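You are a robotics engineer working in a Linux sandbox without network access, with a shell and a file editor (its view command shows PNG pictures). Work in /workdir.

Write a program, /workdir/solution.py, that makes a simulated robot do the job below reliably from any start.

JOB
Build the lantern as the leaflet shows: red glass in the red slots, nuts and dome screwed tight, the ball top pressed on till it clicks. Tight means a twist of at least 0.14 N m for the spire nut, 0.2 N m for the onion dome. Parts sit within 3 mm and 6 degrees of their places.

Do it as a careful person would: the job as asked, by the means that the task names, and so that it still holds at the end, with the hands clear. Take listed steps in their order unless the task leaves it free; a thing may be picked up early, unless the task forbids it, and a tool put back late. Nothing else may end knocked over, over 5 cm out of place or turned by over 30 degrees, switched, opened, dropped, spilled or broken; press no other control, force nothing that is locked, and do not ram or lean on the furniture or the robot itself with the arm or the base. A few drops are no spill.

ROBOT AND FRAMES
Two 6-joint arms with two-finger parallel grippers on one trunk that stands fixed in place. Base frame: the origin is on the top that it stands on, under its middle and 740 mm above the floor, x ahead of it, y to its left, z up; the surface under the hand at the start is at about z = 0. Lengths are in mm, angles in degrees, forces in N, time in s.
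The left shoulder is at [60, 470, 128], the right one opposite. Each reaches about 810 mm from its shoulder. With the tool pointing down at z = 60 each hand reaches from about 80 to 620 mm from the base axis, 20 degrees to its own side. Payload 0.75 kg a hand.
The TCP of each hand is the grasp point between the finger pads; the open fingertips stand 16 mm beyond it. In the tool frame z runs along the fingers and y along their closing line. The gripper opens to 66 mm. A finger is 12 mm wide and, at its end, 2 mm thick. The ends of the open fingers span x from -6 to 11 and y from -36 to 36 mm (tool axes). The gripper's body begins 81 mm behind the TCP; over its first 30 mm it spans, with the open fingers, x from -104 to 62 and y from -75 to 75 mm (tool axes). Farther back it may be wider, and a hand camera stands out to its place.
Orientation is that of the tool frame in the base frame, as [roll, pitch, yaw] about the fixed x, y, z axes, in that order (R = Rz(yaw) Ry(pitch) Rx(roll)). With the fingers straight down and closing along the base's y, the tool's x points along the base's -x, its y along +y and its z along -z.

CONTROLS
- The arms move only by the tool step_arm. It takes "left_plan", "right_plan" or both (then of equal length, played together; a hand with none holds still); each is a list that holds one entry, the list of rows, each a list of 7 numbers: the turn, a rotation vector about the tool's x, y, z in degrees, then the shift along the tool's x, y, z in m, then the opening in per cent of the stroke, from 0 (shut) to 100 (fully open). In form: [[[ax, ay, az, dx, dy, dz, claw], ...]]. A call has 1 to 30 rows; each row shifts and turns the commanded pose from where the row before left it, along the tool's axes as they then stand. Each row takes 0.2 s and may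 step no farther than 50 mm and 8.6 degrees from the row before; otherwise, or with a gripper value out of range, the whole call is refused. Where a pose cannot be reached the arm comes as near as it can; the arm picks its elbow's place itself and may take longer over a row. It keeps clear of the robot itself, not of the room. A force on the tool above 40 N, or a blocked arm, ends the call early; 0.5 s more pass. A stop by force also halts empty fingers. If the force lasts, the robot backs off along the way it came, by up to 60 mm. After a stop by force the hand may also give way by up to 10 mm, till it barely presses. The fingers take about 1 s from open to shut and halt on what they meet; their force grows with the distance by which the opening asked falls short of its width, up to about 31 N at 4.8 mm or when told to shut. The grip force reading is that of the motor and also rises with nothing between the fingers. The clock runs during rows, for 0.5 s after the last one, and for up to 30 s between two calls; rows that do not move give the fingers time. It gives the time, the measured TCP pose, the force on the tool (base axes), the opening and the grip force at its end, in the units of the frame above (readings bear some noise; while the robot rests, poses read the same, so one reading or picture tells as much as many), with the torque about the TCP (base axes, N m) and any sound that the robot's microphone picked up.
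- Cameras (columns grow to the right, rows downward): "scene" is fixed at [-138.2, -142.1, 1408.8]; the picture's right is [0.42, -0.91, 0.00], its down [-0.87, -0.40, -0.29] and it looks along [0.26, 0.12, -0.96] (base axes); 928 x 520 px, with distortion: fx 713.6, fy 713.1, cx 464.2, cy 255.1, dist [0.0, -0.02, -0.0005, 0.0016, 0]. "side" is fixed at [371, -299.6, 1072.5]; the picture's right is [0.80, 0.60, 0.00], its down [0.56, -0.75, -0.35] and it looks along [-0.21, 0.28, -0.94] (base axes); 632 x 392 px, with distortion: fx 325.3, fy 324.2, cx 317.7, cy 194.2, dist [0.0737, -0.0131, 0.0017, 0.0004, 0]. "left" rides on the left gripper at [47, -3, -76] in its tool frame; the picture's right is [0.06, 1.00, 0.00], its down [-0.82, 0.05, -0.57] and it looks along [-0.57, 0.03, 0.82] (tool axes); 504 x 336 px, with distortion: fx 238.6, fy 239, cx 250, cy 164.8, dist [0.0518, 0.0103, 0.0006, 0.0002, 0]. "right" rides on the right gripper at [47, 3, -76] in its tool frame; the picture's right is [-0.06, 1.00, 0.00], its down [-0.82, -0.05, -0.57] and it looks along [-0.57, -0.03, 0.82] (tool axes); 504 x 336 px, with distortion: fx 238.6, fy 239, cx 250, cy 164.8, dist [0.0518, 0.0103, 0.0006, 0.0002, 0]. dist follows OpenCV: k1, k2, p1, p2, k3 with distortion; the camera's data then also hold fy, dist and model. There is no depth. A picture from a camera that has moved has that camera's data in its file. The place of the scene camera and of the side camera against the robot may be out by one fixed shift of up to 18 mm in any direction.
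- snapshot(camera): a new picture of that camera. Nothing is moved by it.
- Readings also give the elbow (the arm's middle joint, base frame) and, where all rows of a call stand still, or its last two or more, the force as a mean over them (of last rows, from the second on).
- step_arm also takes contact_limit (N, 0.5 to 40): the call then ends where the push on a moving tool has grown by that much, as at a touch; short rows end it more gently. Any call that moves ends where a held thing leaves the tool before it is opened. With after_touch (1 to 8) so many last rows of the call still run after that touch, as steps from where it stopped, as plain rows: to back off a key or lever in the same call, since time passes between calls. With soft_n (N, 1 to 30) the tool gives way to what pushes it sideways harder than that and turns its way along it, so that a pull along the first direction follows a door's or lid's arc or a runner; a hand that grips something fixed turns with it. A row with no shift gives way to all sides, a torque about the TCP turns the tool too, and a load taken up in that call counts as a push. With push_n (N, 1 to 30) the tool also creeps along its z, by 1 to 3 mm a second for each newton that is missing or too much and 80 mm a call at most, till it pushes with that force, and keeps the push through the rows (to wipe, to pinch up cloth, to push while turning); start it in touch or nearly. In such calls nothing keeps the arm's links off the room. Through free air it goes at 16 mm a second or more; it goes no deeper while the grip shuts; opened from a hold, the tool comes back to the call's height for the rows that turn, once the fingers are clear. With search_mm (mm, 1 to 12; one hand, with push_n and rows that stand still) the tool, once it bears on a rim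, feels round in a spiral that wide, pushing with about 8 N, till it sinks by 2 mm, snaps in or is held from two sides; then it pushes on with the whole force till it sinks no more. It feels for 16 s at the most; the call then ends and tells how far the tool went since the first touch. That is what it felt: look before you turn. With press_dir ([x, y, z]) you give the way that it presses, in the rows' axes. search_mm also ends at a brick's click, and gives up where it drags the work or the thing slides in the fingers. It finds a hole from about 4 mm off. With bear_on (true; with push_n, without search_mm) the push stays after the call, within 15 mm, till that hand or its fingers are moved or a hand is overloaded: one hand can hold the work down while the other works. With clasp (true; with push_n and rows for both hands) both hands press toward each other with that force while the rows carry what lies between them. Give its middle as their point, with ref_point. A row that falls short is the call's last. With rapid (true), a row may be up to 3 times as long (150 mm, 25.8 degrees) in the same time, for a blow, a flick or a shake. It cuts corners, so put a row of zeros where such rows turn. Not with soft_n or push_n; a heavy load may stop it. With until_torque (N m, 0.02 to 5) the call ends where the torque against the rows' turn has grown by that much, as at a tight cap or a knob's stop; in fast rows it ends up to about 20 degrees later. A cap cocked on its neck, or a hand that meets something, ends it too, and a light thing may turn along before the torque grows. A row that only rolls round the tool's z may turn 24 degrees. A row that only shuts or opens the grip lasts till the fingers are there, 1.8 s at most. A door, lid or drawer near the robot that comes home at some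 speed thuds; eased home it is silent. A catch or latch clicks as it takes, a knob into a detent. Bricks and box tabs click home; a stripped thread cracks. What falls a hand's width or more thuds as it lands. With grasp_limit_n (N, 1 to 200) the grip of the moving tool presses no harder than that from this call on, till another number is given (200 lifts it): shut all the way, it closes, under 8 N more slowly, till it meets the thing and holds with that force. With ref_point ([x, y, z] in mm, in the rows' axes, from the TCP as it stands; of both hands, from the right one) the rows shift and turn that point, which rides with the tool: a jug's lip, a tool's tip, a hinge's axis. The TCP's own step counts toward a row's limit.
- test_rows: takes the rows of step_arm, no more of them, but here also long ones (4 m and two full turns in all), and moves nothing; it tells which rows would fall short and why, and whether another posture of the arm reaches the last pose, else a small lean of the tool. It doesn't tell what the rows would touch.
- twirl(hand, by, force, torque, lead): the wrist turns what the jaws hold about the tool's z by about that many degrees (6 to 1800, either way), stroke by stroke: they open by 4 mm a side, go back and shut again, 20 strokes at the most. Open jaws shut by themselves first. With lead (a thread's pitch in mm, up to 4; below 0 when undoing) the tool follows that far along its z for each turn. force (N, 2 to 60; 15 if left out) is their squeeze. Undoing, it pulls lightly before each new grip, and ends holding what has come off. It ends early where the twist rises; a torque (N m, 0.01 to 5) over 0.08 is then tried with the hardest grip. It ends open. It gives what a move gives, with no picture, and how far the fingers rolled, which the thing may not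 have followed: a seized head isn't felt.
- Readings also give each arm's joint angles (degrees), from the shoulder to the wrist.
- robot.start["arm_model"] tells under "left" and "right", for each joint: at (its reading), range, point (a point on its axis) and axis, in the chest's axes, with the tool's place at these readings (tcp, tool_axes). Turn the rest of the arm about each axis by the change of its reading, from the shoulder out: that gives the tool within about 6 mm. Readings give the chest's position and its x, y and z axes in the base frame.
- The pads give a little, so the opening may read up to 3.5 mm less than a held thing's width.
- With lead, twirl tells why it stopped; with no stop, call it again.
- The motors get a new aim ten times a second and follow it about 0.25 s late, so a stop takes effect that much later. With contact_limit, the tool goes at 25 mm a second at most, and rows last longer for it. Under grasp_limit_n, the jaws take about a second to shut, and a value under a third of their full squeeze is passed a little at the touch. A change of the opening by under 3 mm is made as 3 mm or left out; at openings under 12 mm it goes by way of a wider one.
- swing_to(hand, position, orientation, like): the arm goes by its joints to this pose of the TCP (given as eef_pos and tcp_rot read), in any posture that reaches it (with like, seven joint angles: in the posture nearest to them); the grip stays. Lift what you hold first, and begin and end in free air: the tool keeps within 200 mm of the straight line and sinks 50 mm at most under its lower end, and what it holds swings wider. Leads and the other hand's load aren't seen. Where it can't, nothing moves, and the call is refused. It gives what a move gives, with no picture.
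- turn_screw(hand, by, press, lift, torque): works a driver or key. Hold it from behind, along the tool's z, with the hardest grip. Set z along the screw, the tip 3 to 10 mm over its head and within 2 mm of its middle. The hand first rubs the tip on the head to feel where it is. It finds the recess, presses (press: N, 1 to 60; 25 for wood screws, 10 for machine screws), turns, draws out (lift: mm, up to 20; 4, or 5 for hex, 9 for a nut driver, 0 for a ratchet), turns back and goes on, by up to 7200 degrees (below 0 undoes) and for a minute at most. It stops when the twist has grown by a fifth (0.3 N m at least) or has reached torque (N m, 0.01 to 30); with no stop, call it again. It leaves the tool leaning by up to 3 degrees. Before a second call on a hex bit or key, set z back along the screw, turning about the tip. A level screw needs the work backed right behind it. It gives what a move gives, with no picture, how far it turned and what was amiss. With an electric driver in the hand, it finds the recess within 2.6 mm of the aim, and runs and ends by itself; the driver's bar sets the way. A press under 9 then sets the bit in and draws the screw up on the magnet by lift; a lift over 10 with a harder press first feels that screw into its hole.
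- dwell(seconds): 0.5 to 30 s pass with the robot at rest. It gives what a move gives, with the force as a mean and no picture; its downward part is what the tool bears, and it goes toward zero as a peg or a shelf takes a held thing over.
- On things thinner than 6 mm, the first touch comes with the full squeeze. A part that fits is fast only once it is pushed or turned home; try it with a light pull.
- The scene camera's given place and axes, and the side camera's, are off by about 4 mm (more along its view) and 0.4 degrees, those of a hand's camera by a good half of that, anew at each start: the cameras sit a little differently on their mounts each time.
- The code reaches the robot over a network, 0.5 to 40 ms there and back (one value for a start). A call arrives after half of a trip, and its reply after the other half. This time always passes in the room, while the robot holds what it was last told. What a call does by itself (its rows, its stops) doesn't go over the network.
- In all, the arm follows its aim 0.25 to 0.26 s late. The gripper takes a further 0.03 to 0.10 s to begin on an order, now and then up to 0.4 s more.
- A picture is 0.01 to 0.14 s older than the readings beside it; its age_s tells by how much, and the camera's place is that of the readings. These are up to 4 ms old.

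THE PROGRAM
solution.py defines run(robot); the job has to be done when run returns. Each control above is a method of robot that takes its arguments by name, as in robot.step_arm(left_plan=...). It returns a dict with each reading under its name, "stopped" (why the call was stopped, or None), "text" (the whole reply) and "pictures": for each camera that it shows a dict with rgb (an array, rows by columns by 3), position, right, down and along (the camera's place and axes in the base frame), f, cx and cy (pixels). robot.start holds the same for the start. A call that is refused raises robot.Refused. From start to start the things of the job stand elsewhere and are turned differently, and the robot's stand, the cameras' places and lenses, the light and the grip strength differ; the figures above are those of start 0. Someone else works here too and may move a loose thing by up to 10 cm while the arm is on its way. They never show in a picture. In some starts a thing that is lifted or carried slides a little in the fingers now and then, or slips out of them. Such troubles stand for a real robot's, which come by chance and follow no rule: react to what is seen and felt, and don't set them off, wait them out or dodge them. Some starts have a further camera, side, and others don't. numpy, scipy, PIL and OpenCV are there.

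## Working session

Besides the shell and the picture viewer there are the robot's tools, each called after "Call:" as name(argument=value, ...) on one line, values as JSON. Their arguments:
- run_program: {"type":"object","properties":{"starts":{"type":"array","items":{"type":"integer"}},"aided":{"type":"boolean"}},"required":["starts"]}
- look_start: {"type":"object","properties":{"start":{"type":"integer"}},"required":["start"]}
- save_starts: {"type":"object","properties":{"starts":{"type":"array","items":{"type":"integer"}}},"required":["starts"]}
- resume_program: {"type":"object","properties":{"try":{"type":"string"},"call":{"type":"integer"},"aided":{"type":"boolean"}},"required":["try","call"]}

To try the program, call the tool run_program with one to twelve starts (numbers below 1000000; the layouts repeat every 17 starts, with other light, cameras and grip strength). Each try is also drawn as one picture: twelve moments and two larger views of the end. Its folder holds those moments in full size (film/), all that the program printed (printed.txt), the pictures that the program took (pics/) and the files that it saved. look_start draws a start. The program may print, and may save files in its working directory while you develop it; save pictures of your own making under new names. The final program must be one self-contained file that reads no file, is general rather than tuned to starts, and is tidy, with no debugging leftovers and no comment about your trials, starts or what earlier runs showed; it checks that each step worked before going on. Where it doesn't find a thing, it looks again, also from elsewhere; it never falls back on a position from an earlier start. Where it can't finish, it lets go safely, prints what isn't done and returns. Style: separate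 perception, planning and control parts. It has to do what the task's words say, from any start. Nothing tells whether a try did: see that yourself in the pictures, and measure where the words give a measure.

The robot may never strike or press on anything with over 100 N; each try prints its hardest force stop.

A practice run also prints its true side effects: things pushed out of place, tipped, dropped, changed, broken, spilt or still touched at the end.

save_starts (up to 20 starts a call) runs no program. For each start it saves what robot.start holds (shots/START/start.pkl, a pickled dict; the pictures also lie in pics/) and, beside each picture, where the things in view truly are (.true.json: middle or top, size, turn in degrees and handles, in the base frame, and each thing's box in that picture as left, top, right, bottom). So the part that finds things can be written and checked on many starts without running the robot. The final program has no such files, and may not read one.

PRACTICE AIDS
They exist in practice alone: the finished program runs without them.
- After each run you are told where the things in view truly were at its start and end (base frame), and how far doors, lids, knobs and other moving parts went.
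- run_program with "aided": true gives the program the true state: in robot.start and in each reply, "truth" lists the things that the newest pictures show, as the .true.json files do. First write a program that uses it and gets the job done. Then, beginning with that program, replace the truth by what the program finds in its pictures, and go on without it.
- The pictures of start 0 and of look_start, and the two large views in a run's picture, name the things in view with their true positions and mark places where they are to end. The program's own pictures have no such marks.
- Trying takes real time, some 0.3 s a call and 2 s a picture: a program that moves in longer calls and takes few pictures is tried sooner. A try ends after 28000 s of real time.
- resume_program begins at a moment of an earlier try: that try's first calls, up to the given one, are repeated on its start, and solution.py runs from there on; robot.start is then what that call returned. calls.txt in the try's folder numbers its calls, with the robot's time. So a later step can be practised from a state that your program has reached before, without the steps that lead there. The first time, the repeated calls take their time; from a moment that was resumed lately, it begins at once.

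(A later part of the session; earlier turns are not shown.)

```bash
cd /workdir; cat src/e_search.py src/f_planner.py
```

```text
# ======================================================================================
# Perception: searching the table, and telling colours and holes
# ======================================================================================

TABLE_AREA = np.array([(-20.0, -560.0), (780.0, 580.0)])


def is_big(shape):
    return shape.radius > 80


def resting_poses(kind):
    """The ways in which a thing can rest on the table: its pose over the origin, and the yaws that differ."""
    step = np.clip(400 / kind.shape.radius, 2, 15)
    yaws = np.arange(-20, 21, 2) if kind is LEAFLET else np.arange(0, kind.period or 1, step)
    poses = [(np.eye(4), yaws)]
    if kind.lying:
        poses.append((pose((0, 0, kind.lying)) @ turn(1, 90) @ pose(-kind.shape.centre), np.arange(0, 360, 15)))
    return poses


class Survey:
    """Maps of where some views show something other than the table and the things known on it."""

    def __init__(self, world, views, area, cell):
        self.cell, self.layers = cell, {}
        self.grid = np.dstack(np.meshgrid(*[np.arange(low, high, cell) for low, high in np.transpose(area)]))
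        self.sources = []
        for view in views:
            picture = view.picture
            pixels = np.dstack(np.meshgrid(np.arange(1, picture.width, 3), np.arange(1, picture.height, 3)))
            hidden = covered(world.in_view(view), picture.rays(pixels), 2000, -2).reshape(pixels.shape[:2])
            hidden = cv2.resize(hidden.astype(np.float32), (picture.width, picture.height)) > 0.2
            seen = ~hidden & ~picture.robot
            self.sources.append((picture, inverse(world.pose(view.hand.camera, view)),
                                 np.dstack([(1 - picture.table) * seen, seen]).astype(np.float32)))

    def layer(self, z):
        """How occupied the cells look at this height, and how surely some view shows each of them free."""
        if z not in self.layers:
            points = np.c_[self.grid.reshape(-1, 2), np.full(self.grid[..., 0].size, z)]
            total, free = np.zeros(self.grid.shape, np.float32), np.zeros(self.grid.shape[:2], np.float32)
            for picture, back, evidence in self.sources:
                local = carry(back, points)
                pixels = np.where(local[:, 2:] > 30, np.clip(picture.project(local), -9, 2000), -9)
                found = sample(evidence, pixels.reshape(self.grid.shape))
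                total += found
                free = np.maximum(free, found[..., 1] - found[..., 0])
            self.layers[z] = total[..., 0] / np.maximum(total[..., 1], 1) * (1 - free / 2), np.where(total[..., 1] < 0.5, 0.6, free)
        return self.layers[z]

    def search(self, shape, rest, yaws):
        """For each cell, the best score of the shape resting there, and the yaw that gives it."""
        cloud = carry(rest, shape.cloud)
        half = int((np.linalg.norm(cloud[:, :2], axis=1).max() + 12) / self.cell) + 1
        flat = np.dstack(np.meshgrid(*[np.arange(-half, half + 1) * self.cell] * 2))
        heights = [3.0] if is_big(shape) else [float(round(share * cloud[:, 2].max())) for share in (0.1, 0.35, 0.6, 0.85)]
        sections = [shape.contains(carry(inverse(rest), np.c_[flat.reshape(-1, 2), np.full(flat[..., 0].size, z)]))
                    .reshape(flat.shape[:2]).astype(np.float32) for z in heights]
        gap = cv2.distanceTransform((sum(sections) == 0).astype(np.uint8), cv2.DIST_L2, 5) * self.cell
        ring = ((gap > 3) & (gap < 11)).astype(np.float32)
        weights = np.sqrt([section.sum() for section in sections])

        def response(image, template, yaw):
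            turned = cv2.warpAffine(template, cv2.getRotationMatrix2D((half, half), -float(yaw), 1), template.shape)
            return cv2.filter2D(image.astype(np.float32), -1, turned / turned.sum(), borderType=cv2.BORDER_CONSTANT)

        scores = np.array([sum(w * response(self.layer(z)[0], section, yaw) for z, section, w in zip(heights, sections, weights) if w)
                           * response(self.layer(heights[0])[1], ring, yaw) for yaw in yaws]) / weights.sum()
        return scores.max(axis=0), yaws[scores.argmax(axis=0)]

    def candidates(self, kind, shape, count=1, around=None):
        """The best places for a thing, as pairs of score and pose, for each way of resting."""
        found = []
        for rest, yaws in resting_poses(kind):
            scores, best_yaws = self.search(shape, rest, yaws)
            if around is not None:
                scores *= np.linalg.norm(self.grid - around[:2], axis=2) < 25
            for _ in range(count):
                cell = np.unravel_index(scores.argmax(), scores.shape)
                found.append((scores[cell], planar(*self.grid[cell], best_yaws[cell]) @ rest))
                scores[np.linalg.norm(self.grid - self.grid[cell], axis=2) < 0.8 * shape.radius + 10] = 0
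        return sorted(found, key=lambda pair: -pair[0])


def table_edges(world, views):
    """How far the table top reaches ahead and to the right; walls may stand there."""
    survey = Survey(world, views, ((150, -760), (860, -250)), 4)
    xs, ys = survey.grid[0, :, 0], survey.grid[:, 0, 1]
    free = survey.layer(0.0)[1] > 0.8
    far = xs[free[ys > -500].mean(axis=0) > 0.3]
    right = ys[free[:, (xs > 250) & (xs < 600)].mean(axis=1) > 0.3]
    return far.max(initial=world.far_wall), right.min(initial=world.right_wall)


def overlap(world, view, shape, T, without=()):
    """How well a shape's silhouette at T agrees with what isn't table in a view, from 0 to 1; None if it's hidden."""
    picture, local = view.picture, inverse(world.pose(view.hand.camera, view)) @ T
    points = carry(local, shape.cloud)
    pixels = picture.project(points[points[:, 2] > 30])
    pixels = pixels[picture.inside(pixels)]
    if len(pixels) < 0.4 * len(points):
        return None
    halo = 8 * picture.focal[0] / np.linalg.norm(carry(local, shape.centre))
    step = max(1.0, np.ptp(pixels, axis=0).max() / 110)
    window = np.dstack(np.meshgrid(*[np.arange(low - halo, high + halo, step)
                                     for low, high in zip(pixels.min(axis=0), pixels.max(axis=0))]))
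    rays, size = picture.rays(window), window.shape[:2]
    body = covered([(shape, local)], rays, 2000).reshape(size)
    seen = picture.inside(window, 0) & ~covered(world.in_view(view, without), rays, 2000, -2).reshape(size)
    if np.sum(body & seen) < 0.4 * body.sum() + 10:
        return None
    near = cv2.distanceTransform((~body).astype(np.uint8), cv2.DIST_L2, 5) * step < halo
    best = 0.0
    for shift in itertools.product((-1.2, 0, 1.2), repeat=2):
        stuff = (1 - sample(picture.table, window + np.multiply(shift, step))) * seen
        best = max(best, np.sum(stuff * body) / (np.sum(body & seen) + np.sum(stuff * (near & ~body))))
    return best


def redness(world, views, thing, points):
    """The mean redness of those points of a thing that the views show."""
    values = [np.zeros(1)]
    for view in views:
        local = carry(world.relative(thing, view.hand.camera, view), points)
        pixels = view.picture.project(local)
        seen = (local[:, 2] > 30) & view.picture.inside(pixels) & ~covered(world.in_view(view, [thing]), local, 0.98)
        values.append(sample(view.picture.redness, np.clip(pixels, -9, 2000)[None])[0][seen])
    return np.concatenate(values).mean()


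def red_slots(world, views, base):
    """The three red slots: those of odd or those of even number."""
    walls = list(itertools.product(np.arange(-15, 16, 5), (-3, 3), (6, 10)))
    even, odd = [redness(world, views, base, np.vstack([carry(slot_place(k), walls) for k in range(first, 6, 2)]))
                 for first in (0, 1)]
    trace("slots", even, odd)
    return [0, 2, 4] if even > odd else [1, 3, 5]


def red_panels(world, views, panels):
    """The three reddest panels."""
    face = list(itertools.product(np.arange(-10, 11, 5), (0,), np.arange(30, 76, 5)))
    trace("panels", np.array([redness(world, views, panel, face) for panel in panels]))
    return sorted(panels, key=lambda panel: -redness(world, views, panel, face))[:3]


def sixth_turn_gain(world, views, thing):
    """How much better the base or the roof matches the views when it is turned by a sixth of a turn."""
    gain, tight = 0.0, np.diag([0.5, 0.5, 0.5, 0.2, 0.2, 0.3]) ** 2
    for view in views:
        T, others = world.relative(thing, view.hand.camera, view), world.in_view(view, [thing])
        fits = [refine(view.picture, thing.kind.shape, T @ turn(2, angle), tight, others, np.zeros(6)) for angle in (0, 60)]
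        gain += fits[1].match - fits[0].match if all(fits) else 0
    return gain

# ======================================================================================
# Planning
# ======================================================================================

JOINT_LOW = np.array([-140, -45, 19, -110, 10, -171])
JOINT_HIGH = np.array([140, 79, 150, 110, 122, 171])
POLE = Shape([Lathe([(0, 0), (52, 0), (52, 50), (32, 70), (32, 600), (0, 600)])])
ARM_FOOT = Shape([Lathe([(0, 0), (108, 0), (108, 22), (70, 24), (70, 170), (0, 170)])])
BODY_MARGIN, FINGER_MARGIN = 7.0, 1.5
PARKED = np.array([0, -8, 78, 0, 110, 0.0])
DOWN = np.array([0, 0, -1.0])
HOVER, RELEASE = 45.0, 12.0
TILTS = (0, 10, -10, 20, -20, 28, -28, 36, -36, 44, -44)


def pointing(direction, tilt, roll):
    """The tool pointing down, tilted towards a heading and rolled."""
    return turn(2, direction) @ turn(1, 180 - tilt) @ turn(2, roll)


def hand_blocks(opening):
    """The solids of a hand in the tool frame, each with the margin that it has to keep."""
    fingers = [(block, np.array([0, side * opening / 2, 0]), FINGER_MARGIN if block.weight else 4.0)
               for side, shape in FINGERS.items() for block in shape.solids]
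    return fingers + [(block, np.zeros(3), BODY_MARGIN) for block in HAND_BODY.solids]


class Space:
    """The room that one hand, with this opening and with what it holds, has among the things."""

    def __init__(self, world, hand, opening, without=(), alone=False):
        self.world, self.hand = world, hand
        blocks = hand_blocks(opening)
        load = [t for t in world.present(without) if hand in lineage(t)]
        for thing in load:
            shape = thing.kind.shape
            blocks.append((box(*zip(shape.low, shape.high)).moved(world.relative(thing, hand)), np.zeros(3), 2.0))
        self.planes = np.vstack([np.c_[b.planes[:, :3], b.planes[:, 3] - b.planes[:, :3] @ at - margin] for b, at, margin in blocks])
        self.first_plane = np.cumsum([0] + [len(b.planes) for b, _, _ in blocks])[:-1]
        self.corners = np.vstack([b.corners + at for b, at, _ in blocks])
        self.margins = np.concatenate([[margin if margin > FINGER_MARGIN else -9] * len(b.corners) for b, _, margin in blocks])
        clouds = [carry(world.pose(t), t.kind.shape.cloud) for t in world.present([*without, *load])] + [POLE.cloud]
        for other in world.hands.values():
            clouds.append(ARM_FOOT.cloud + other.kinematics.shoulder * (1, 1, 0))
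            if other is not hand and not alone:
                elbow, wrist, tool = other.kinematics.frames(other.q)
                clouds += [carry(tool, HAND_BODY.cloud), carry(tool, [(0, y, FINGERTIP) for y in (-33, 0, 33)])]
                clouds += [np.linspace(elbow[:3, 3], wrist[:3, 3], 12) + 45 * d for d in np.vstack([np.eye(3), -np.eye(3)])]
        self.cloud = np.vstack(clouds).astype(np.float32)

    def joints(self, T):
        q = self.hand.kinematics.joints(T)
        if q is not None:
            reading = q - self.world.joint_errors(self.hand, q)
            clear_of_wall = self.hand.kinematics.elbow_back(q)[1] > self.world.right_wall + 45
            if clear_of_wall and np.all((reading > JOINT_LOW) & (reading < JOINT_HIGH)):
                return q
        return None

    def room(self, T, enough=30.0):
        """The spare clearance with the tool at T, up to enough; negative where it collides or can't reach."""
        q = self.joints(T)
        if q is None:
            return -np.inf
        elbow, wrist = [frame[:3, 3] for frame in self.hand.kinematics.frames(q)[:2]]
        corners = carry(T, self.corners)
        spare = min(enough, np.min(corners[:, 2] - self.margins), corners[:, 1].min() - self.world.right_wall - 5,
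                    self.world.far_wall - 5 - corners[:, 0].max())
        if spare < 0:
            return spare
        reach = enough + BODY_MARGIN
        near = self.cloud[self.cloud[:, 2] > corners[:, 2].min() - reach]
        local = (near - T[:3, 3]) @ T[:3, :3]
        local = local[np.all((local > self.corners.min(axis=0) - reach) & (local < self.corners.max(axis=0) + reach), axis=1)]
        if len(local):
            spare = min(spare, np.maximum.reduceat(self.planes[:, :3] @ local.T + self.planes[:, 3:], self.first_plane).min())
        high = near[near[:, 2] > min(wrist[2], elbow[2]) - 50 - enough] - wrist
        if len(high):
            along = np.clip(high @ unit(elbow - wrist), 0, np.linalg.norm(elbow - wrist))
            spare = min(spare, np.linalg.norm(high - np.outer(along, unit(elbow - wrist)), axis=1).min() - 48)
        return spare

    def clear(self, a, b, spare):
        """Whether the straight way between two sets of joints keeps this clearance."""
        count = 2 + int(np.max(np.abs(b - a) * (9, 9, 8, 4, 4, 2)) / 14)
        shares = np.linspace(0, 1, count)[1:]
        return all(self.room(self.hand.kinematics.forward(a + share * (b - a)), spare + 1) >= spare
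                   for share in sorted(shares, key=lambda s: abs(s - 0.5)))

    def raised(self, q, height):
        """The joints for the same pose but higher, drawn towards the shoulder where it would be out of reach."""
        T = lifted(self.hand.kinematics.forward(q), height)
        inward = unit((self.hand.kinematics.shoulder - T[:3, 3]) * (1, 1, 0))
        options = (self.joints(pose(inward * pull) @ T) for pull in (0, 15, 30, 60, 100, 150))
        return next((option for option in options if option is not None), q)

    def path(self, start, goal):
        """A list of joints from start to goal along which the hand stays clear, or None."""
        ends = [self.room(self.hand.kinematics.forward(q)) for q in (start, goal)]
        ends = [end if np.isfinite(end) else 10.0 for end in ends]
        middle = np.array([(start[0] + goal[0]) / 2, 0, 85, 0, 95, (start[5] + goal[5]) / 2])
        for spare in (25.0, 15.0, 6.0):
            for height, via in itertools.product((0, 25, 50, 90, 140, 200), ([], [middle])):
                points = [start, self.raised(start, height), *via, self.raised(goal, height), goal]
                needs = [min(spare, ends[0] - 1.5)] + [spare] * (1 + len(via)) + [min(spare, ends[1] - 1.5)]
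                if height == 0 and not via and min(ends) > spare - 5:
                    needs = [min(needs)] * 3
                legs = [(a, b, need) for a, b, need in zip(points, points[1:], needs) if np.abs(b - a).max() > 0.01]
                if all(self.clear(*leg) for leg in legs):
                    return [start] + [b for _, b, _ in legs]
        return None


def effort(a, b):
    """About how many seconds the way between two sets of joints takes."""
    return np.max(np.abs(b - a) / (22, 25, 25, 40, 40, 40))


def strain(q):
    """A penalty for joints near the ends of their ranges."""
    return np.sum(np.maximum(1 - np.minimum(q - JOINT_LOW, JOINT_HIGH - q) / (10, 10, 14, 15, 15, 12), 0) ** 2)


def viewpoint(world, hand, point, distance, slant, unlike=(), without=(), roll=None):
    """A tool pose from which the camera sees a point from this distance, about slant degrees off the vertical.

    Directions that differ from those of the cameras in unlike are preferred. With a roll, the point is in the middle.
    """
    space = Space(world, hand, FULL_OPENING)
    sights = [(-0.35, 0)] if roll is not None else [(-0.33, 0), (-0.25, -0.5), (-0.25, 0.5)]
    rolls = [roll] if roll is not None else [hand.q[5], *range(-150, 151, 50)]
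    leans = [(0, 0), *itertools.product(range(0, 360, 45), (15, 30, 45))]
    outward, options = heading(point - hand.kinematics.shoulder), []
    for (direction, tilt), angle, sight in itertools.product(leans, rolls, sights):
        T = pointing(outward + direction, tilt, angle + direction)
        ray = T[:3, :3] @ unit(np.array([*sight, 1]))
        T[:3, 3] = point - distance * ray - T[:3, :3] @ hand.camera.rest[:3, 3]
        q = space.joints(T) if T[2, 3] > 75 else None
        if q is not None:
            similar = sum(max(0, 1 - angle_between(ray, point - other[:3, 3]) / 45) for other in unlike)
            options.append((effort(hand.q, q) / 2 + 2 * strain(q) + abs(angle_between(ray, DOWN) - slant) / 15 + 4 * similar, T))
    others = [(t.kind.shape, world.pose(t)) for t in world.present(without)]
    probes = point + np.vstack([np.zeros(3), 12 * np.eye(3), -12 * np.eye(3)[:2]])
    fallback = None
    for _, T in sorted(options, key=lambda option: option[0])[:200]:
        if space.room(T) >= 15:
            back = inverse(T @ hand.camera.rest)
            if not covered([(shape, back @ at) for shape, at in others], carry(back, probes), 0.95).any():
                return T
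            fallback = T if fallback is None else fallback
    return fallback


def grip_pose(kind, yaw, tilt):
    """The tool in the frame of the part that it holds; it tilts about the fingers' closing line."""
    aside = 0 if kind in (NUT, DOME) and tilt == 0 else PAD_MIDDLE
    return planar(0, 0, yaw, kind.grip_height) @ turn(1, 180 - tilt) @ pose((-aside, 0, kind.beyond - FINGERTIP))


def vertical_cost(space, T, height):
    """The cost of coming straight down to a tool pose from this height, and the joints there."""
    top, bottom = space.joints(lifted(T, height)), space.joints(T)
    spare = -1 if top is None or bottom is None else 8
    for share in (0, 0.15, 0.4, 1.0):
        spare = min(spare, space.room(lifted(T, share * height), 8)) if spare >= 0 else spare
    if spare < 0:
        return np.inf, None
    return 2 * (strain(top) + strain(bottom)) + 3 * (1 - spare / 8) ** 2 + abs(bottom[5]) / 300, bottom


class Move:
    """A way to carry a part: the hand, the tool's pose in the part's frame, and the pose that the part is to get."""

    def __init__(self, cost, hand, grip, seat):
        self.cost, self.hand, self.grip, self.seat = cost, hand, grip, seat


def plan_move(world, part, seat, rise, tilts, hands):
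    """The best way to take a standing part and bring it down onto a seat from the height rise, or None."""
    kind, best = part.kind, Move(np.inf, None, None, None)
    yaws = range(0, 360, 180 if kind is PANEL else 15)
    for hand in hands:
        taking = Space(world, hand, kind.opening, [part], alone=True)
        leaving = Space(world, hand, kind.width + RELEASE, [part], alone=True)
        switch = 1.0 * (np.abs(hand.q - PARKED).max() < 12)
        for tilt in tilts:
            cost = switch + (tilt / 25) ** 2 + 0.3 * (tilt < 0)
            if cost >= best.cost:
                continue
            picks = [(yaw, *vertical_cost(taking, world.pose(part) @ grip_pose(kind, yaw, tilt), HOVER)) for yaw in yaws]
            picks = [pick for pick in picks if pick[1] < np.inf]
            places = [(yaw, *vertical_cost(leaving, seat @ grip_pose(kind, yaw, tilt), rise)) for yaw in yaws if picks]
            for (yaw1, cost1, q1), (yaw2, cost2, q2) in itertools.product(picks, places):
                if cost2 < np.inf and (yaw2 - yaw1) % (kind.period or 1) == 0:
                    total = cost + cost1 + cost2 + (effort(hand.q, q1) + effort(q1, q2)) / 6
                    if total < best.cost:
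                        best = Move(total, hand, grip_pose(kind, yaw1, tilt), seat @ turn(2, yaw2 - yaw1))
    return best if best.hand else None
```

```bash
cd /workdir; cat src/g_control.py src/h_lookout.py src/i_handling.py
```

```text
# ======================================================================================
# Control
# ======================================================================================

class Failure(Exception):
    """A step didn't work."""


class Arm:
    """Moves one hand to true poses, by way of the estimate of its errors."""

    ROW_SHIFT, ROW_TURN = 42.0, 8.0
    TRIM_GAIN, TRIM_LIMIT = np.array([0.75, 0.75, 0.7, 0.4, 0.4, 0.6]), np.array([9, 9, 22, 2, 2, 2])

    def __init__(self, robot, world, side):
        self.robot, self.world, self.side = robot, world, side
        self.hand = world.hands[side]
        self.kinematics = self.hand.kinematics
        self.opening = FULL_OPENING
        self.command = self.reply = None
        self.trim = np.zeros(6)

    @property
    def tool(self):
        return self.world.pose(self.hand)

    def note(self, reply):
        self.reply = reply
        for hand in self.world.hands.values():
            hand.read(reply)
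        return reply

    def resync(self):
        """Makes the pose that the arm is at its commanded one."""
        self.command = self.hand.reading
        angles = Rotation.from_matrix(self.command[:3, :3]).as_euler("xyz", degrees=True)
        self.note(self.robot.swing_to(hand=self.side, position=self.command[:3, 3].tolist(), orientation=angles.tolist()))

    def aim(self, T):
        """The joints, as the motors read them, that put the tool truly at T."""
        q = self.kinematics.joints(T)
        if q is None:
            raise Failure(f"a pose is out of the {self.side} arm's reach")
        return q - self.world.joint_errors(self.hand, q)

    def play(self, commands, **options):
        """Runs through commanded poses; tells whether it got to the end."""
        rows, poses = [], [self.command]
        for command in commands:
            twist = to_twist(inverse(poses[-1]) @ command)
            count = 1 + int(max(np.linalg.norm(twist[:3]) / 49, np.linalg.norm(twist[3:]) / 8.5))
            poses += [poses[-1] @ from_twist(twist * k / count) for k in range(1, count + 1)]
        for before, after in zip(poses, poses[1:]):
            twist = to_twist(inverse(before) @ after)
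            rows.append([*twist[3:].tolist(), *(twist[:3] / 1000).tolist(), 100 * self.opening / FULL_OPENING])
        for first in range(0, len(rows), 30):
            reply = self.note(self.robot.step_arm(**{self.side + "_plan": [rows[first:first + 30]]}, **options))
            if reply["stopped"]:
                print(f"The {self.side} arm stopped: {reply['stopped']}")
                self.resync()
                return False
        self.command = poses[-1]
        return True

    def led(self, way):
        """Commanded poses for a list of joints; the shoulder and the elbow are led where they lift their weight."""
        commands = []
        for before, q in zip(way, way[1:]):
            rising = np.clip((before - q)[1:3] / 0.15, 0, 1)
            load = self.kinematics.sag(q)
            lead = np.r_[0, rising * (0.9 + 1.0 * max(load[0], 0), 0.5), 0, 0, 0]
            commands.append(self.kinematics.forward(np.clip(q - lead, JOINT_LOW - 3, JOINT_HIGH + 3)))
        return commands

    def follow(self, path, still=0):
        """Goes along straight lines between sets of true joints."""
        way = [self.hand.q]
        for q in path[1:]:
            start, goal = way[-1], self.aim(self.kinematics.forward(q))
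            poses = [self.kinematics.forward(start + share * (goal - start)) for share in np.linspace(0, 1, 9)]
            steps = np.array([to_twist(inverse(a) @ b) for a, b in zip(poses, poses[1:])])
            count = 1 + int(8 * max(np.linalg.norm(steps[:, :3], axis=1).max() / self.ROW_SHIFT,
                                    np.linalg.norm(steps[:, 3:], axis=1).max() / self.ROW_TURN))
            way += [start + (goal - start) * k / count for k in range(1, count + 1)]
        if len(way) > 1:
            way.insert(-1, 0.25 * way[-2] + 0.75 * way[-1])
            commands = self.led(way)
            self.trim = np.zeros(6)
            if not self.play(commands + commands[-1:] * still):
                raise Failure(f"the {self.side} arm was stopped on its way")

    def travel(self, T, opening=None, still=1):
        """Goes to a pose on a way that is clear of everything."""
        wide = max(self.opening, opening or 0)
        space = Space(self.world, self.hand, self.hand.width if self.world.children(self.hand) else wide)
        goal = space.joints(T)
        path = None if goal is None else space.path(self.kinematics.joints(self.tool), goal)
        if path is None:
            raise Failure(f"the {self.side} arm has no clear way")
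        self.opening = opening or self.opening
        self.follow(path, still)

    def rise(self, height, speed=60.0):
        """Goes straight up, as far as the arm reaches."""
        start, space = self.tool, Space(self.world, self.hand, self.hand.width)
        heights = np.linspace(0, height, 2 + int(height / speed / 0.2))
        poses = list(itertools.takewhile(lambda T: space.joints(T) is not None, (lifted(start, h) for h in heights[1:])))
        self.trim = np.zeros(6)
        return not poses or self.play(self.led([self.hand.q] + [self.aim(T) for T in poses]))

    def error(self, T, point):
        """How far a point that rides on the tool, and the tool's turn, are from where the pose T has them."""
        tool = self.tool
        return np.r_[carry(tool, point) - carry(T, point), to_twist(pose(rotation=tool[:3, :3] @ T[:3, :3].T))[3:]]

    def trimmed(self, T, point):
        """The commanded pose for T, with the trim applied about a point that rides on the tool."""
        centre = carry(T, point)
        return self.kinematics.forward(self.aim(pose(centre) @ from_twist(self.trim) @ pose(-centre) @ T))

    def lower(self, T, point, speed=30.0, **options):
        """Moves the command straight to T, trimmed by what earlier moves fell short of."""
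        goal = self.trimmed(T, point)
        twist = to_twist(inverse(self.command) @ goal)
        count = 1 + int(np.linalg.norm(twist[:3]) / speed / 0.2)
        return self.play([self.command @ from_twist(twist * k / count) for k in range(1, count + 1)], **options)

    def settle(self, T, point, heights, tolerance=(0.5, 1.5, 1.0)):
        """Comes down over T through these heights, trimming away the error of the point at each.

        It goes on in small steps till the errors sideways, in height and in yaw are within the tolerance.
        """
        heights = list(heights)
        extra = [heights[-1] - 0.25 * k for k in range(1, 7)]
        for k, height in enumerate(heights + extra):
            goal = lifted(T, height)
            if not self.lower(goal, point, 30.0 if k else 50.0):
                raise Failure(f"the {self.side} arm was stopped on its way down")
            error = self.error(goal, point)
            trace("settle", height, error, self.trim)
            if k >= len(heights) - 1 and np.all(np.abs([np.hypot(*error[:2]), error[2], error[5]]) < tolerance):
                return
            self.trim = np.clip(self.trim - error * self.TRIM_GAIN, -self.TRIM_LIMIT, self.TRIM_LIMIT)

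    def grip(self, opening, **options):
        self.opening = opening
        self.play([self.command] * (1 if opening else 2), **options)
        return self.hand.width

    def view(self):
        return View(self.hand, self.robot.snapshot(camera=self.side)["pictures"][self.side])

# ======================================================================================
# Skills: looking
# ======================================================================================

SCAN = [(70, 370, 270, 15), (68, 320, 300, -10), (65, 220, 265, -15), (10, 220, 265, -15), (12, 330, 300, -8),
        (12, 370, 270, 20), (42, 380, 270, 10)]
LEAST_MATCH, LEAST_OVERLAP = 0.33, 0.62


class Lookout:
    """Finds things with the hand cameras and keeps the world up to date."""

    def __init__(self, robot):
        self.world = World(robot.start)
        self.arms = [Arm(robot, self.world, side) for side in ("left", "right")]
        for arm in self.arms:
            arm.resync()

    def park(self, arm):
        if np.abs(arm.hand.q - PARKED).max() > 12:
            arm.travel(arm.kinematics.forward(PARKED), still=0)

    def use(self, arm):
        """Gets the other arm out of this one's way."""
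        for other in self.arms:
            if other is not arm:
                self.park(other)
        return arm

    def observe(self, view, thing, covariance=None):
        """Fits a thing to a view; where it matches, the world is updated."""
        fit = self.world.fit(view, thing, covariance)
        trace_fit(self.world, view, thing, fit)
        good = fit is not None and fit.match > LEAST_MATCH and fit.cost < 30
        if good:
            self.world.absorb(view, thing, fit)
        return good

    def scan(self, swing=0.0):
        """Pictures of the whole table from high above."""
        views = []
        for arm in self.arms:
            if self.world.children(arm.hand):
                continue
            self.use(arm)
            for direction, radius, height, tilt in SCAN:
                direction = -np.sign(arm.kinematics.shoulder[1]) * (direction + swing)
                foot = arm.kinematics.shoulder * (1, 1, 0)
                try:
                    arm.travel(pose(foot + polar(radius, direction, height)) @ pointing(direction, tilt, swing), FULL_OPENING)
                except Failure:
                    continue
                views.append(arm.view())
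        return views

    def close_views(self, point, distance, slants, without=(), arm=None):
        """Pictures of a point from several sides."""
        views = []
        nearest = sorted(self.arms, key=lambda a: np.linalg.norm(a.kinematics.shoulder - point) + 80 * self.is_parked(a))
        arm = self.use(arm or next(a for a in nearest if not self.world.children(a.hand)))
        for slant in slants:
            cameras = [self.world.pose(view.hand.camera, view) for view in views]
            options = (viewpoint(self.world, arm.hand, point, distance * k, slant, cameras, without) for k in (1, 1.3, 1.7, 2.2))
            T = next((option for option in options if option is not None), None)
            if T is not None:
                arm.travel(T, FULL_OPENING)
                views.append(arm.view())
        return views

    @staticmethod
    def is_parked(arm):
        return np.abs(arm.hand.q - PARKED).max() < 12

    def find_base(self, base, views):
        """Finds the base in single views, as the arms' errors are not known yet."""
        candidates = [(score, view, T) for view in views
                      for score, T in Survey(self.world, [view], TABLE_AREA, 5).candidates(BASE, BASE.shape, 2)]
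        rough, fits = np.diag([5, 5, 8, 2, 2, 3]) ** 2, []
        for score, view, T in sorted(candidates, key=lambda c: -c[0])[:12]:
            self.world.put(base, None, T, np.zeros(6))
            fit = self.world.fit(view, base, rough)
            trace("base candidate", score, T[:2, 3], fit and fit.match, fit and fit.count)
            if fit:
                fits.append((fit.match * min(fit.count, 500) ** 0.3, view, T))
        base.lost = True
        if fits:
            _, view, T = max(fits, key=lambda f: f[0])
            self.world.put(base, None, T, level_spread(T, 25, 5, lean=0.05))
            base.lost = not self.observe(view, base, rough)
        return not base.lost

    def find_surroundings(self, leaflet, views):
        """Notes the leaflet and the walls, which the arms have to keep clear of."""
        leaflet.lost = True
        score, T = Survey(self.world, views, TABLE_AREA, 5).candidates(LEAFLET, LEAFLET.shape)[0]
        trace("leaflet", score, T[:2, 3], heading(T[:, 0]))
        if score > 0.3:
            self.world.put(leaflet, None, T, np.zeros(6))

    def calibrate(self, arm, base):
        """Learns a hand's errors from pictures of the base at many angles."""
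        self.use(arm)
        views, way = [], 1 if arm.hand.q[5] < 0 else -1
        for roll, distance, slant in ((0, 260, 15), (-55, 220, 35), (-110, 230, 10), (-160, 220, 30),
                                      (-30, 200, 45), (50, 230, 5), (110, 210, 40), (160, 230, 15)):
            centre = carry(self.world.pose(base), (0, 0, 45))
            cameras = [self.world.pose(view.hand.camera, view) for view in views]
            T = viewpoint(self.world, arm.hand, centre, distance, slant, cameras, [base], way * roll)
            if T is not None:
                arm.travel(T, FULL_OPENING)
                view = arm.view()
                if self.observe(view, base):
                    views.append(view)
        if len(views) < 4:
            raise Failure(f"the {arm.side} camera can't make out the base")
        return views

    def resolve_sixth_turn(self, thing, views):
        gain = sixth_turn_gain(self.world, views, thing)
        trace("sixth turn gain", thing.kind.name, gain)
        if gain > 0:
            T = self.world.pose(thing) @ turn(2, 60)
            self.world.put(thing, None, T, level_spread(T, 2, 1, lean=0.05))
            for view in views:
                self.observe(view, thing)

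    def settle_on(self, thing, T, views):
        """Puts a found thing into the world and fits it to the views that show it best."""
        big, shape = is_big(thing.kind.shape), self.world.assembly(thing)
        self.world.put(thing, None, T, level_spread(T, 4 if big else 2, 2 if big else 10))
        shown = [view for view in views if overlap(self.world, view, shape, T, [thing, *self.world.children(thing)])]
        shown.sort(key=lambda view: np.linalg.norm(self.world.relative(thing, view.hand.camera, view)[:3, 3]))
        seen = [view for view in shown[:4] if self.observe(view, thing)]
        if thing.kind.period == 120:
            self.resolve_sixth_turn(thing, seen)

    def discover_big(self, things, views, area):
        survey = Survey(self.world, views, area, 4)
        options = [(score, thing, T) for thing in things for score, T in survey.candidates(thing.kind, thing.kind.shape, 2)]
        taken = []
        for score, thing, T in sorted(options, key=lambda option: -option[0]):
            trace("big", thing.kind.name, score, T[:2, 3])
            if thing.lost and score > 0.6 and all(np.linalg.norm(T[:2, 3] - p) > 50 for p in taken):
                self.settle_on(thing, T, views)
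                taken.append(T[:2, 3])

    def identify(self, point, things, views):
        """Which of some lost small things the views show near a point, if any; it is put into the world."""
        options, survey = [], Survey(self.world, views, (point[:2] - 85, point[:2] + 85), 1.0)
        for thing in {thing.kind: thing for thing in things}.values():
            for _, T in survey.candidates(thing.kind, thing.kind.shape, around=point):
                overlaps = [overlap(self.world, view, thing.kind.shape, T) for view in views]
                options.append((np.mean([o for o in overlaps if o is not None] or 0), thing, T))
        trace("identify", point, [(t.kind.name, round(s, 2), round(T[2, 2])) for s, t, T in options])
        score, thing, T = max(options, key=lambda option: option[0])
        if score < LEAST_OVERLAP:
            return None
        self.settle_on(thing, T, views)
        return thing

    def discover_small(self, things, views, area):
        """Looks closely at the likely places of lost small things; returns those at which none was found."""
        survey, spots, empty = Survey(self.world, views, area, 2.5), [], []
        for kind in {thing.kind.name: thing.kind for thing in things}.values():
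            for score, T in survey.candidates(kind, kind.shape, 2 + sum(t.kind is kind for t in things)):
                spots.append((score, carry(T, kind.shape.centre), kind.width / 2))
        distinct = []
        for score, point, radius in sorted(spots, key=lambda spot: -spot[0]):
            if score > 0.3 and all(np.linalg.norm((point - p)[:2]) > r + radius for _, p, r in distinct):
                distinct.append((score, point, radius))
        while distinct and any(thing.lost for thing in things):
            here = min(self.arms, key=self.is_parked).tool[:3, 3]
            distinct.sort(key=lambda spot: np.linalg.norm(spot[1] - here) / 1000 - min(spot[0], 0.6))
            score, point, _ = distinct.pop(0)
            trace("spot", score, point)
            close = self.close_views(point, 165, (20, 30))
            if not close or not self.identify(point, [thing for thing in things if thing.lost], close):
                empty.append(point)
        return empty

    def discover(self, things, views, area=TABLE_AREA):
        big = [thing for thing in things if thing.lost and is_big(thing.kind.shape)]
        small = [thing for thing in things if thing.lost and thing not in big]
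        if big:
            self.discover_big(big, views, area)
        return self.discover_small(small, views, area) if small else []

    def search_near(self, things, point):
        """Looks for lost things round a point."""
        views = self.close_views(point * (1, 1, 0), 300, (10, 25, 25))
        self.discover(things, views, np.clip((point[:2] - 300, point[:2] + 300), *TABLE_AREA))

    def find(self, things, places=()):
        """Finds lost things: round the places where they were last seen, else anywhere on the table."""
        places = list(places)
        for swing in (8, -8, 0):
            for point in places[:3]:
                if any(thing.lost for thing in things):
                    self.search_near(things, point)
            if not any(thing.lost for thing in things):
                return
            places = self.discover(things, self.scan(swing))
        missing = [thing.kind.name for thing in things if thing.lost]
        if missing:
            raise Failure("can't find: " + ", ".join(missing))

# ======================================================================================
# Skills: handling
# ======================================================================================

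class Missing(Failure):
    """A part is not where it was believed to be."""


class Handler:
    """Takes parts and fits them, checking each stage."""

    def __init__(self, lookout):
        self.lookout, self.world = lookout, lookout.world

    def arm_of(self, hand):
        return next(arm for arm in self.lookout.arms if arm.hand is hand)

    def grip_spread(self, part, sigmas):
        """The covariance of a held part that may shift and turn about the grip, with sigmas in the tool's axes."""
        about = pose((0, 0, part.kind.grip_height), part.rest[:3, :3].T)
        return adjoint(about) @ np.diag(np.square(sigmas)) @ adjoint(about).T

    def attach(self, part, hand):
        """Notes a part as held: the fingers have centred it and lined it up."""
        T = self.world.relative(part, hand)
        grip_point = carry(T, (0, 0, part.kind.grip_height))
        z = unit(T[:3, 2] * (1, 0, 1))
        y = np.array([0, np.sign(T[1, 1]), 0]) if part.kind is PANEL else unit(np.cross(z, T[:3, 0]))
        T = pose(grip_point * (1, 0, 1), np.array([np.cross(y, z), y, z]).T) @ pose((0, 0, -part.kind.grip_height))
        self.world.put(part, hand, T, np.zeros(6))
        self.world.loosen(part, self.grip_spread(part, (0.7, 0.3, 0.7, 0.4, 1.5, 1.0 if part.kind is ROOF else 0.3)))

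    def take(self, move, part):
        arm, kind = self.lookout.use(self.arm_of(move.hand)), part.kind
        pad = np.array([PAD_MIDDLE, 0, FINGERTIP - kind.beyond])
        arm.travel(lifted(self.world.pose(part) @ move.grip, HOVER), kind.opening)
        view = arm.view()
        if part.parent:
            self.lookout.observe(view, part.parent)
        self.world.loosen(part, level_spread(self.world.pose(part), 0.7, 1.0, 0.1, 0.1))
        if not self.lookout.observe(view, part):
            raise Missing(f"the {kind.name} is not where it was")
        arm.settle(self.world.pose(part) @ move.grip, pad, (16, 5, 0), (0.9, 1.2, 2.0))
        self.lookout.observe(arm.view(), part)
        width = arm.grip(0)
        trace("gripped", kind.name, width, arm.reply[arm.side + "_grip_force"])
        self.attach(part, arm.hand)
        arm.rise(35)
        trace("lifted", arm.hand.width, self.world.pose(part)[:3, 3])
        return arm

    def check_held(self, arm, part, *others):
        """Measures how a part sits in the fingers, and the things near it."""
        view = arm.view()
        for other in others:
            self.lookout.observe(view, other)
        self.world.loosen(part, self.grip_spread(part, (1.0, 0.05, 2.0, 0.1, 2.5, 1.0 if part.kind is ROOF else 0.05)))
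        seen = self.lookout.observe(view, part)
        trace("held", seen, arm.hand.width, self.world.x[part.index], "spread", self.world.spread(part, others[0] if others else None))
        return seen

    def tool_for(self, arm, part, seat):
        """The tool pose that puts a held part on a seat, and the part's foot in the tool frame."""
        held = self.world.relative(part, arm.hand)
        return seat @ inverse(held), held[:3, 3]

    def height_over(self, part, seat):
        return self.world.pose(part)[2, 3] - seat[2, 3]

    def bring_over(self, arm, part, host, place, entry):
        """Holds a part just over the height where it starts to enter its place on a host."""
        T, foot = self.tool_for(arm, part, self.world.pose(host) @ place)
        arm.travel(lifted(T, entry + 25), still=0)
        arm.settle(T, foot, [entry + 9], (9, 9, 9))
        self.check_held(arm, part, host)
        T, foot = self.tool_for(arm, part, self.world.pose(host) @ place)
        arm.settle(T, foot, (entry + 5, entry + 3), (0.45, 1.5, 0.35 if part.kind is ROOF else 1.5))
        return T, foot

    def sink(self, arm, part, seat, height, speed=20.0):
        """Commands a held part down to a height over its seat and tells which it has reached."""
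        T, foot = self.tool_for(arm, part, seat)
        arm.lower(lifted(T, height), foot, speed)
        trace("sink", height, "reached", self.height_over(part, seat), arm.error(lifted(T, height), foot), arm.reply[arm.side + "_force"])
        return self.height_over(part, seat)

    def wriggle(self, arm, part, seat, height, goal):
        """Circles with a part that bears on a rim, till it has sunk under the goal height."""
        T, foot = self.tool_for(arm, part, seat)
        middle = arm.trimmed(lifted(T, height), foot)
        for radius in (1.5, 3, 4.5):
            arm.play([pose(polar(radius, 45 * k)) @ middle for k in range(9)] + [middle])
            trace("wriggle", radius, self.height_over(part, seat))
            if self.height_over(part, seat) < goal:
                return True
        return False

    def let_go(self, arm, part, host, place, sigmas=(1, 1, 2, 1, 1, 0.5)):
        arm.grip(min(part.kind.width + RELEASE, FULL_OPENING))
        self.world.put(part, host, place, sigmas)
        arm.rise(45)

    def check_placed(self, arm, part):
        arm.grip(FULL_OPENING) if False else None
        view = arm.view()
        self.lookout.observe(view, part.parent) if part.parent else None
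        seen = self.lookout.observe(view, part)
        trace("placed", part.kind.name, seen, self.world.x[part.index])

    def slide_on(self, part, host, place, entry):
        """Fits a part that simply slides down onto its place."""
        move = plan_move(self.world, part, self.world.pose(host) @ place, entry + 25, TILTS, self.world.hands.values())
        if move is None:
            raise Failure(f"no arm can bring the {part.kind.name} to its place")
        trace("move", part.kind.name, move.hand.side, move.cost, "tilt", 180 - angle_between(move.grip[:3, 2], -DOWN), move.grip[2, 0])
        place = inverse(self.world.pose(host)) @ move.seat
        arm = self.take(move, part)
        if part.kind is PANEL:
            outward = pose(9 * unit(place[:3, 3] * (1, 1, 0)))
            T, foot = self.tool_for(arm, part, self.world.pose(host) @ outward @ place)
            arm.travel(lifted(T, entry + 20), still=0)
            arm.settle(T, foot, [entry - 10, 26], (9, 9, 9))
            self.check_held(arm, part, host)
            entry = SLOT_TOP - PLATE_TOP
            T, foot = self.tool_for(arm, part, self.world.pose(host) @ outward @ place)
            arm.settle(T, foot, [entry + 10], (9, 9, 9))
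            T, foot = self.tool_for(arm, part, self.world.pose(host) @ place)
            arm.settle(T, foot, (entry + 7, entry + 5, entry + 3), (0.6, 1.5, 1.0))
        else:
            self.bring_over(arm, part, host, place, entry)
        seat = self.world.pose(host) @ place
        first, inside = max(entry - 10, -5), max(entry - 4, 2)
        if self.sink(arm, part, seat, first) > inside:
            self.wriggle(arm, part, seat, first, inside)
        self.sink(arm, part, seat, -5, 40)
        self.let_go(arm, part, host, place)
        self.check_placed(arm, part)
```

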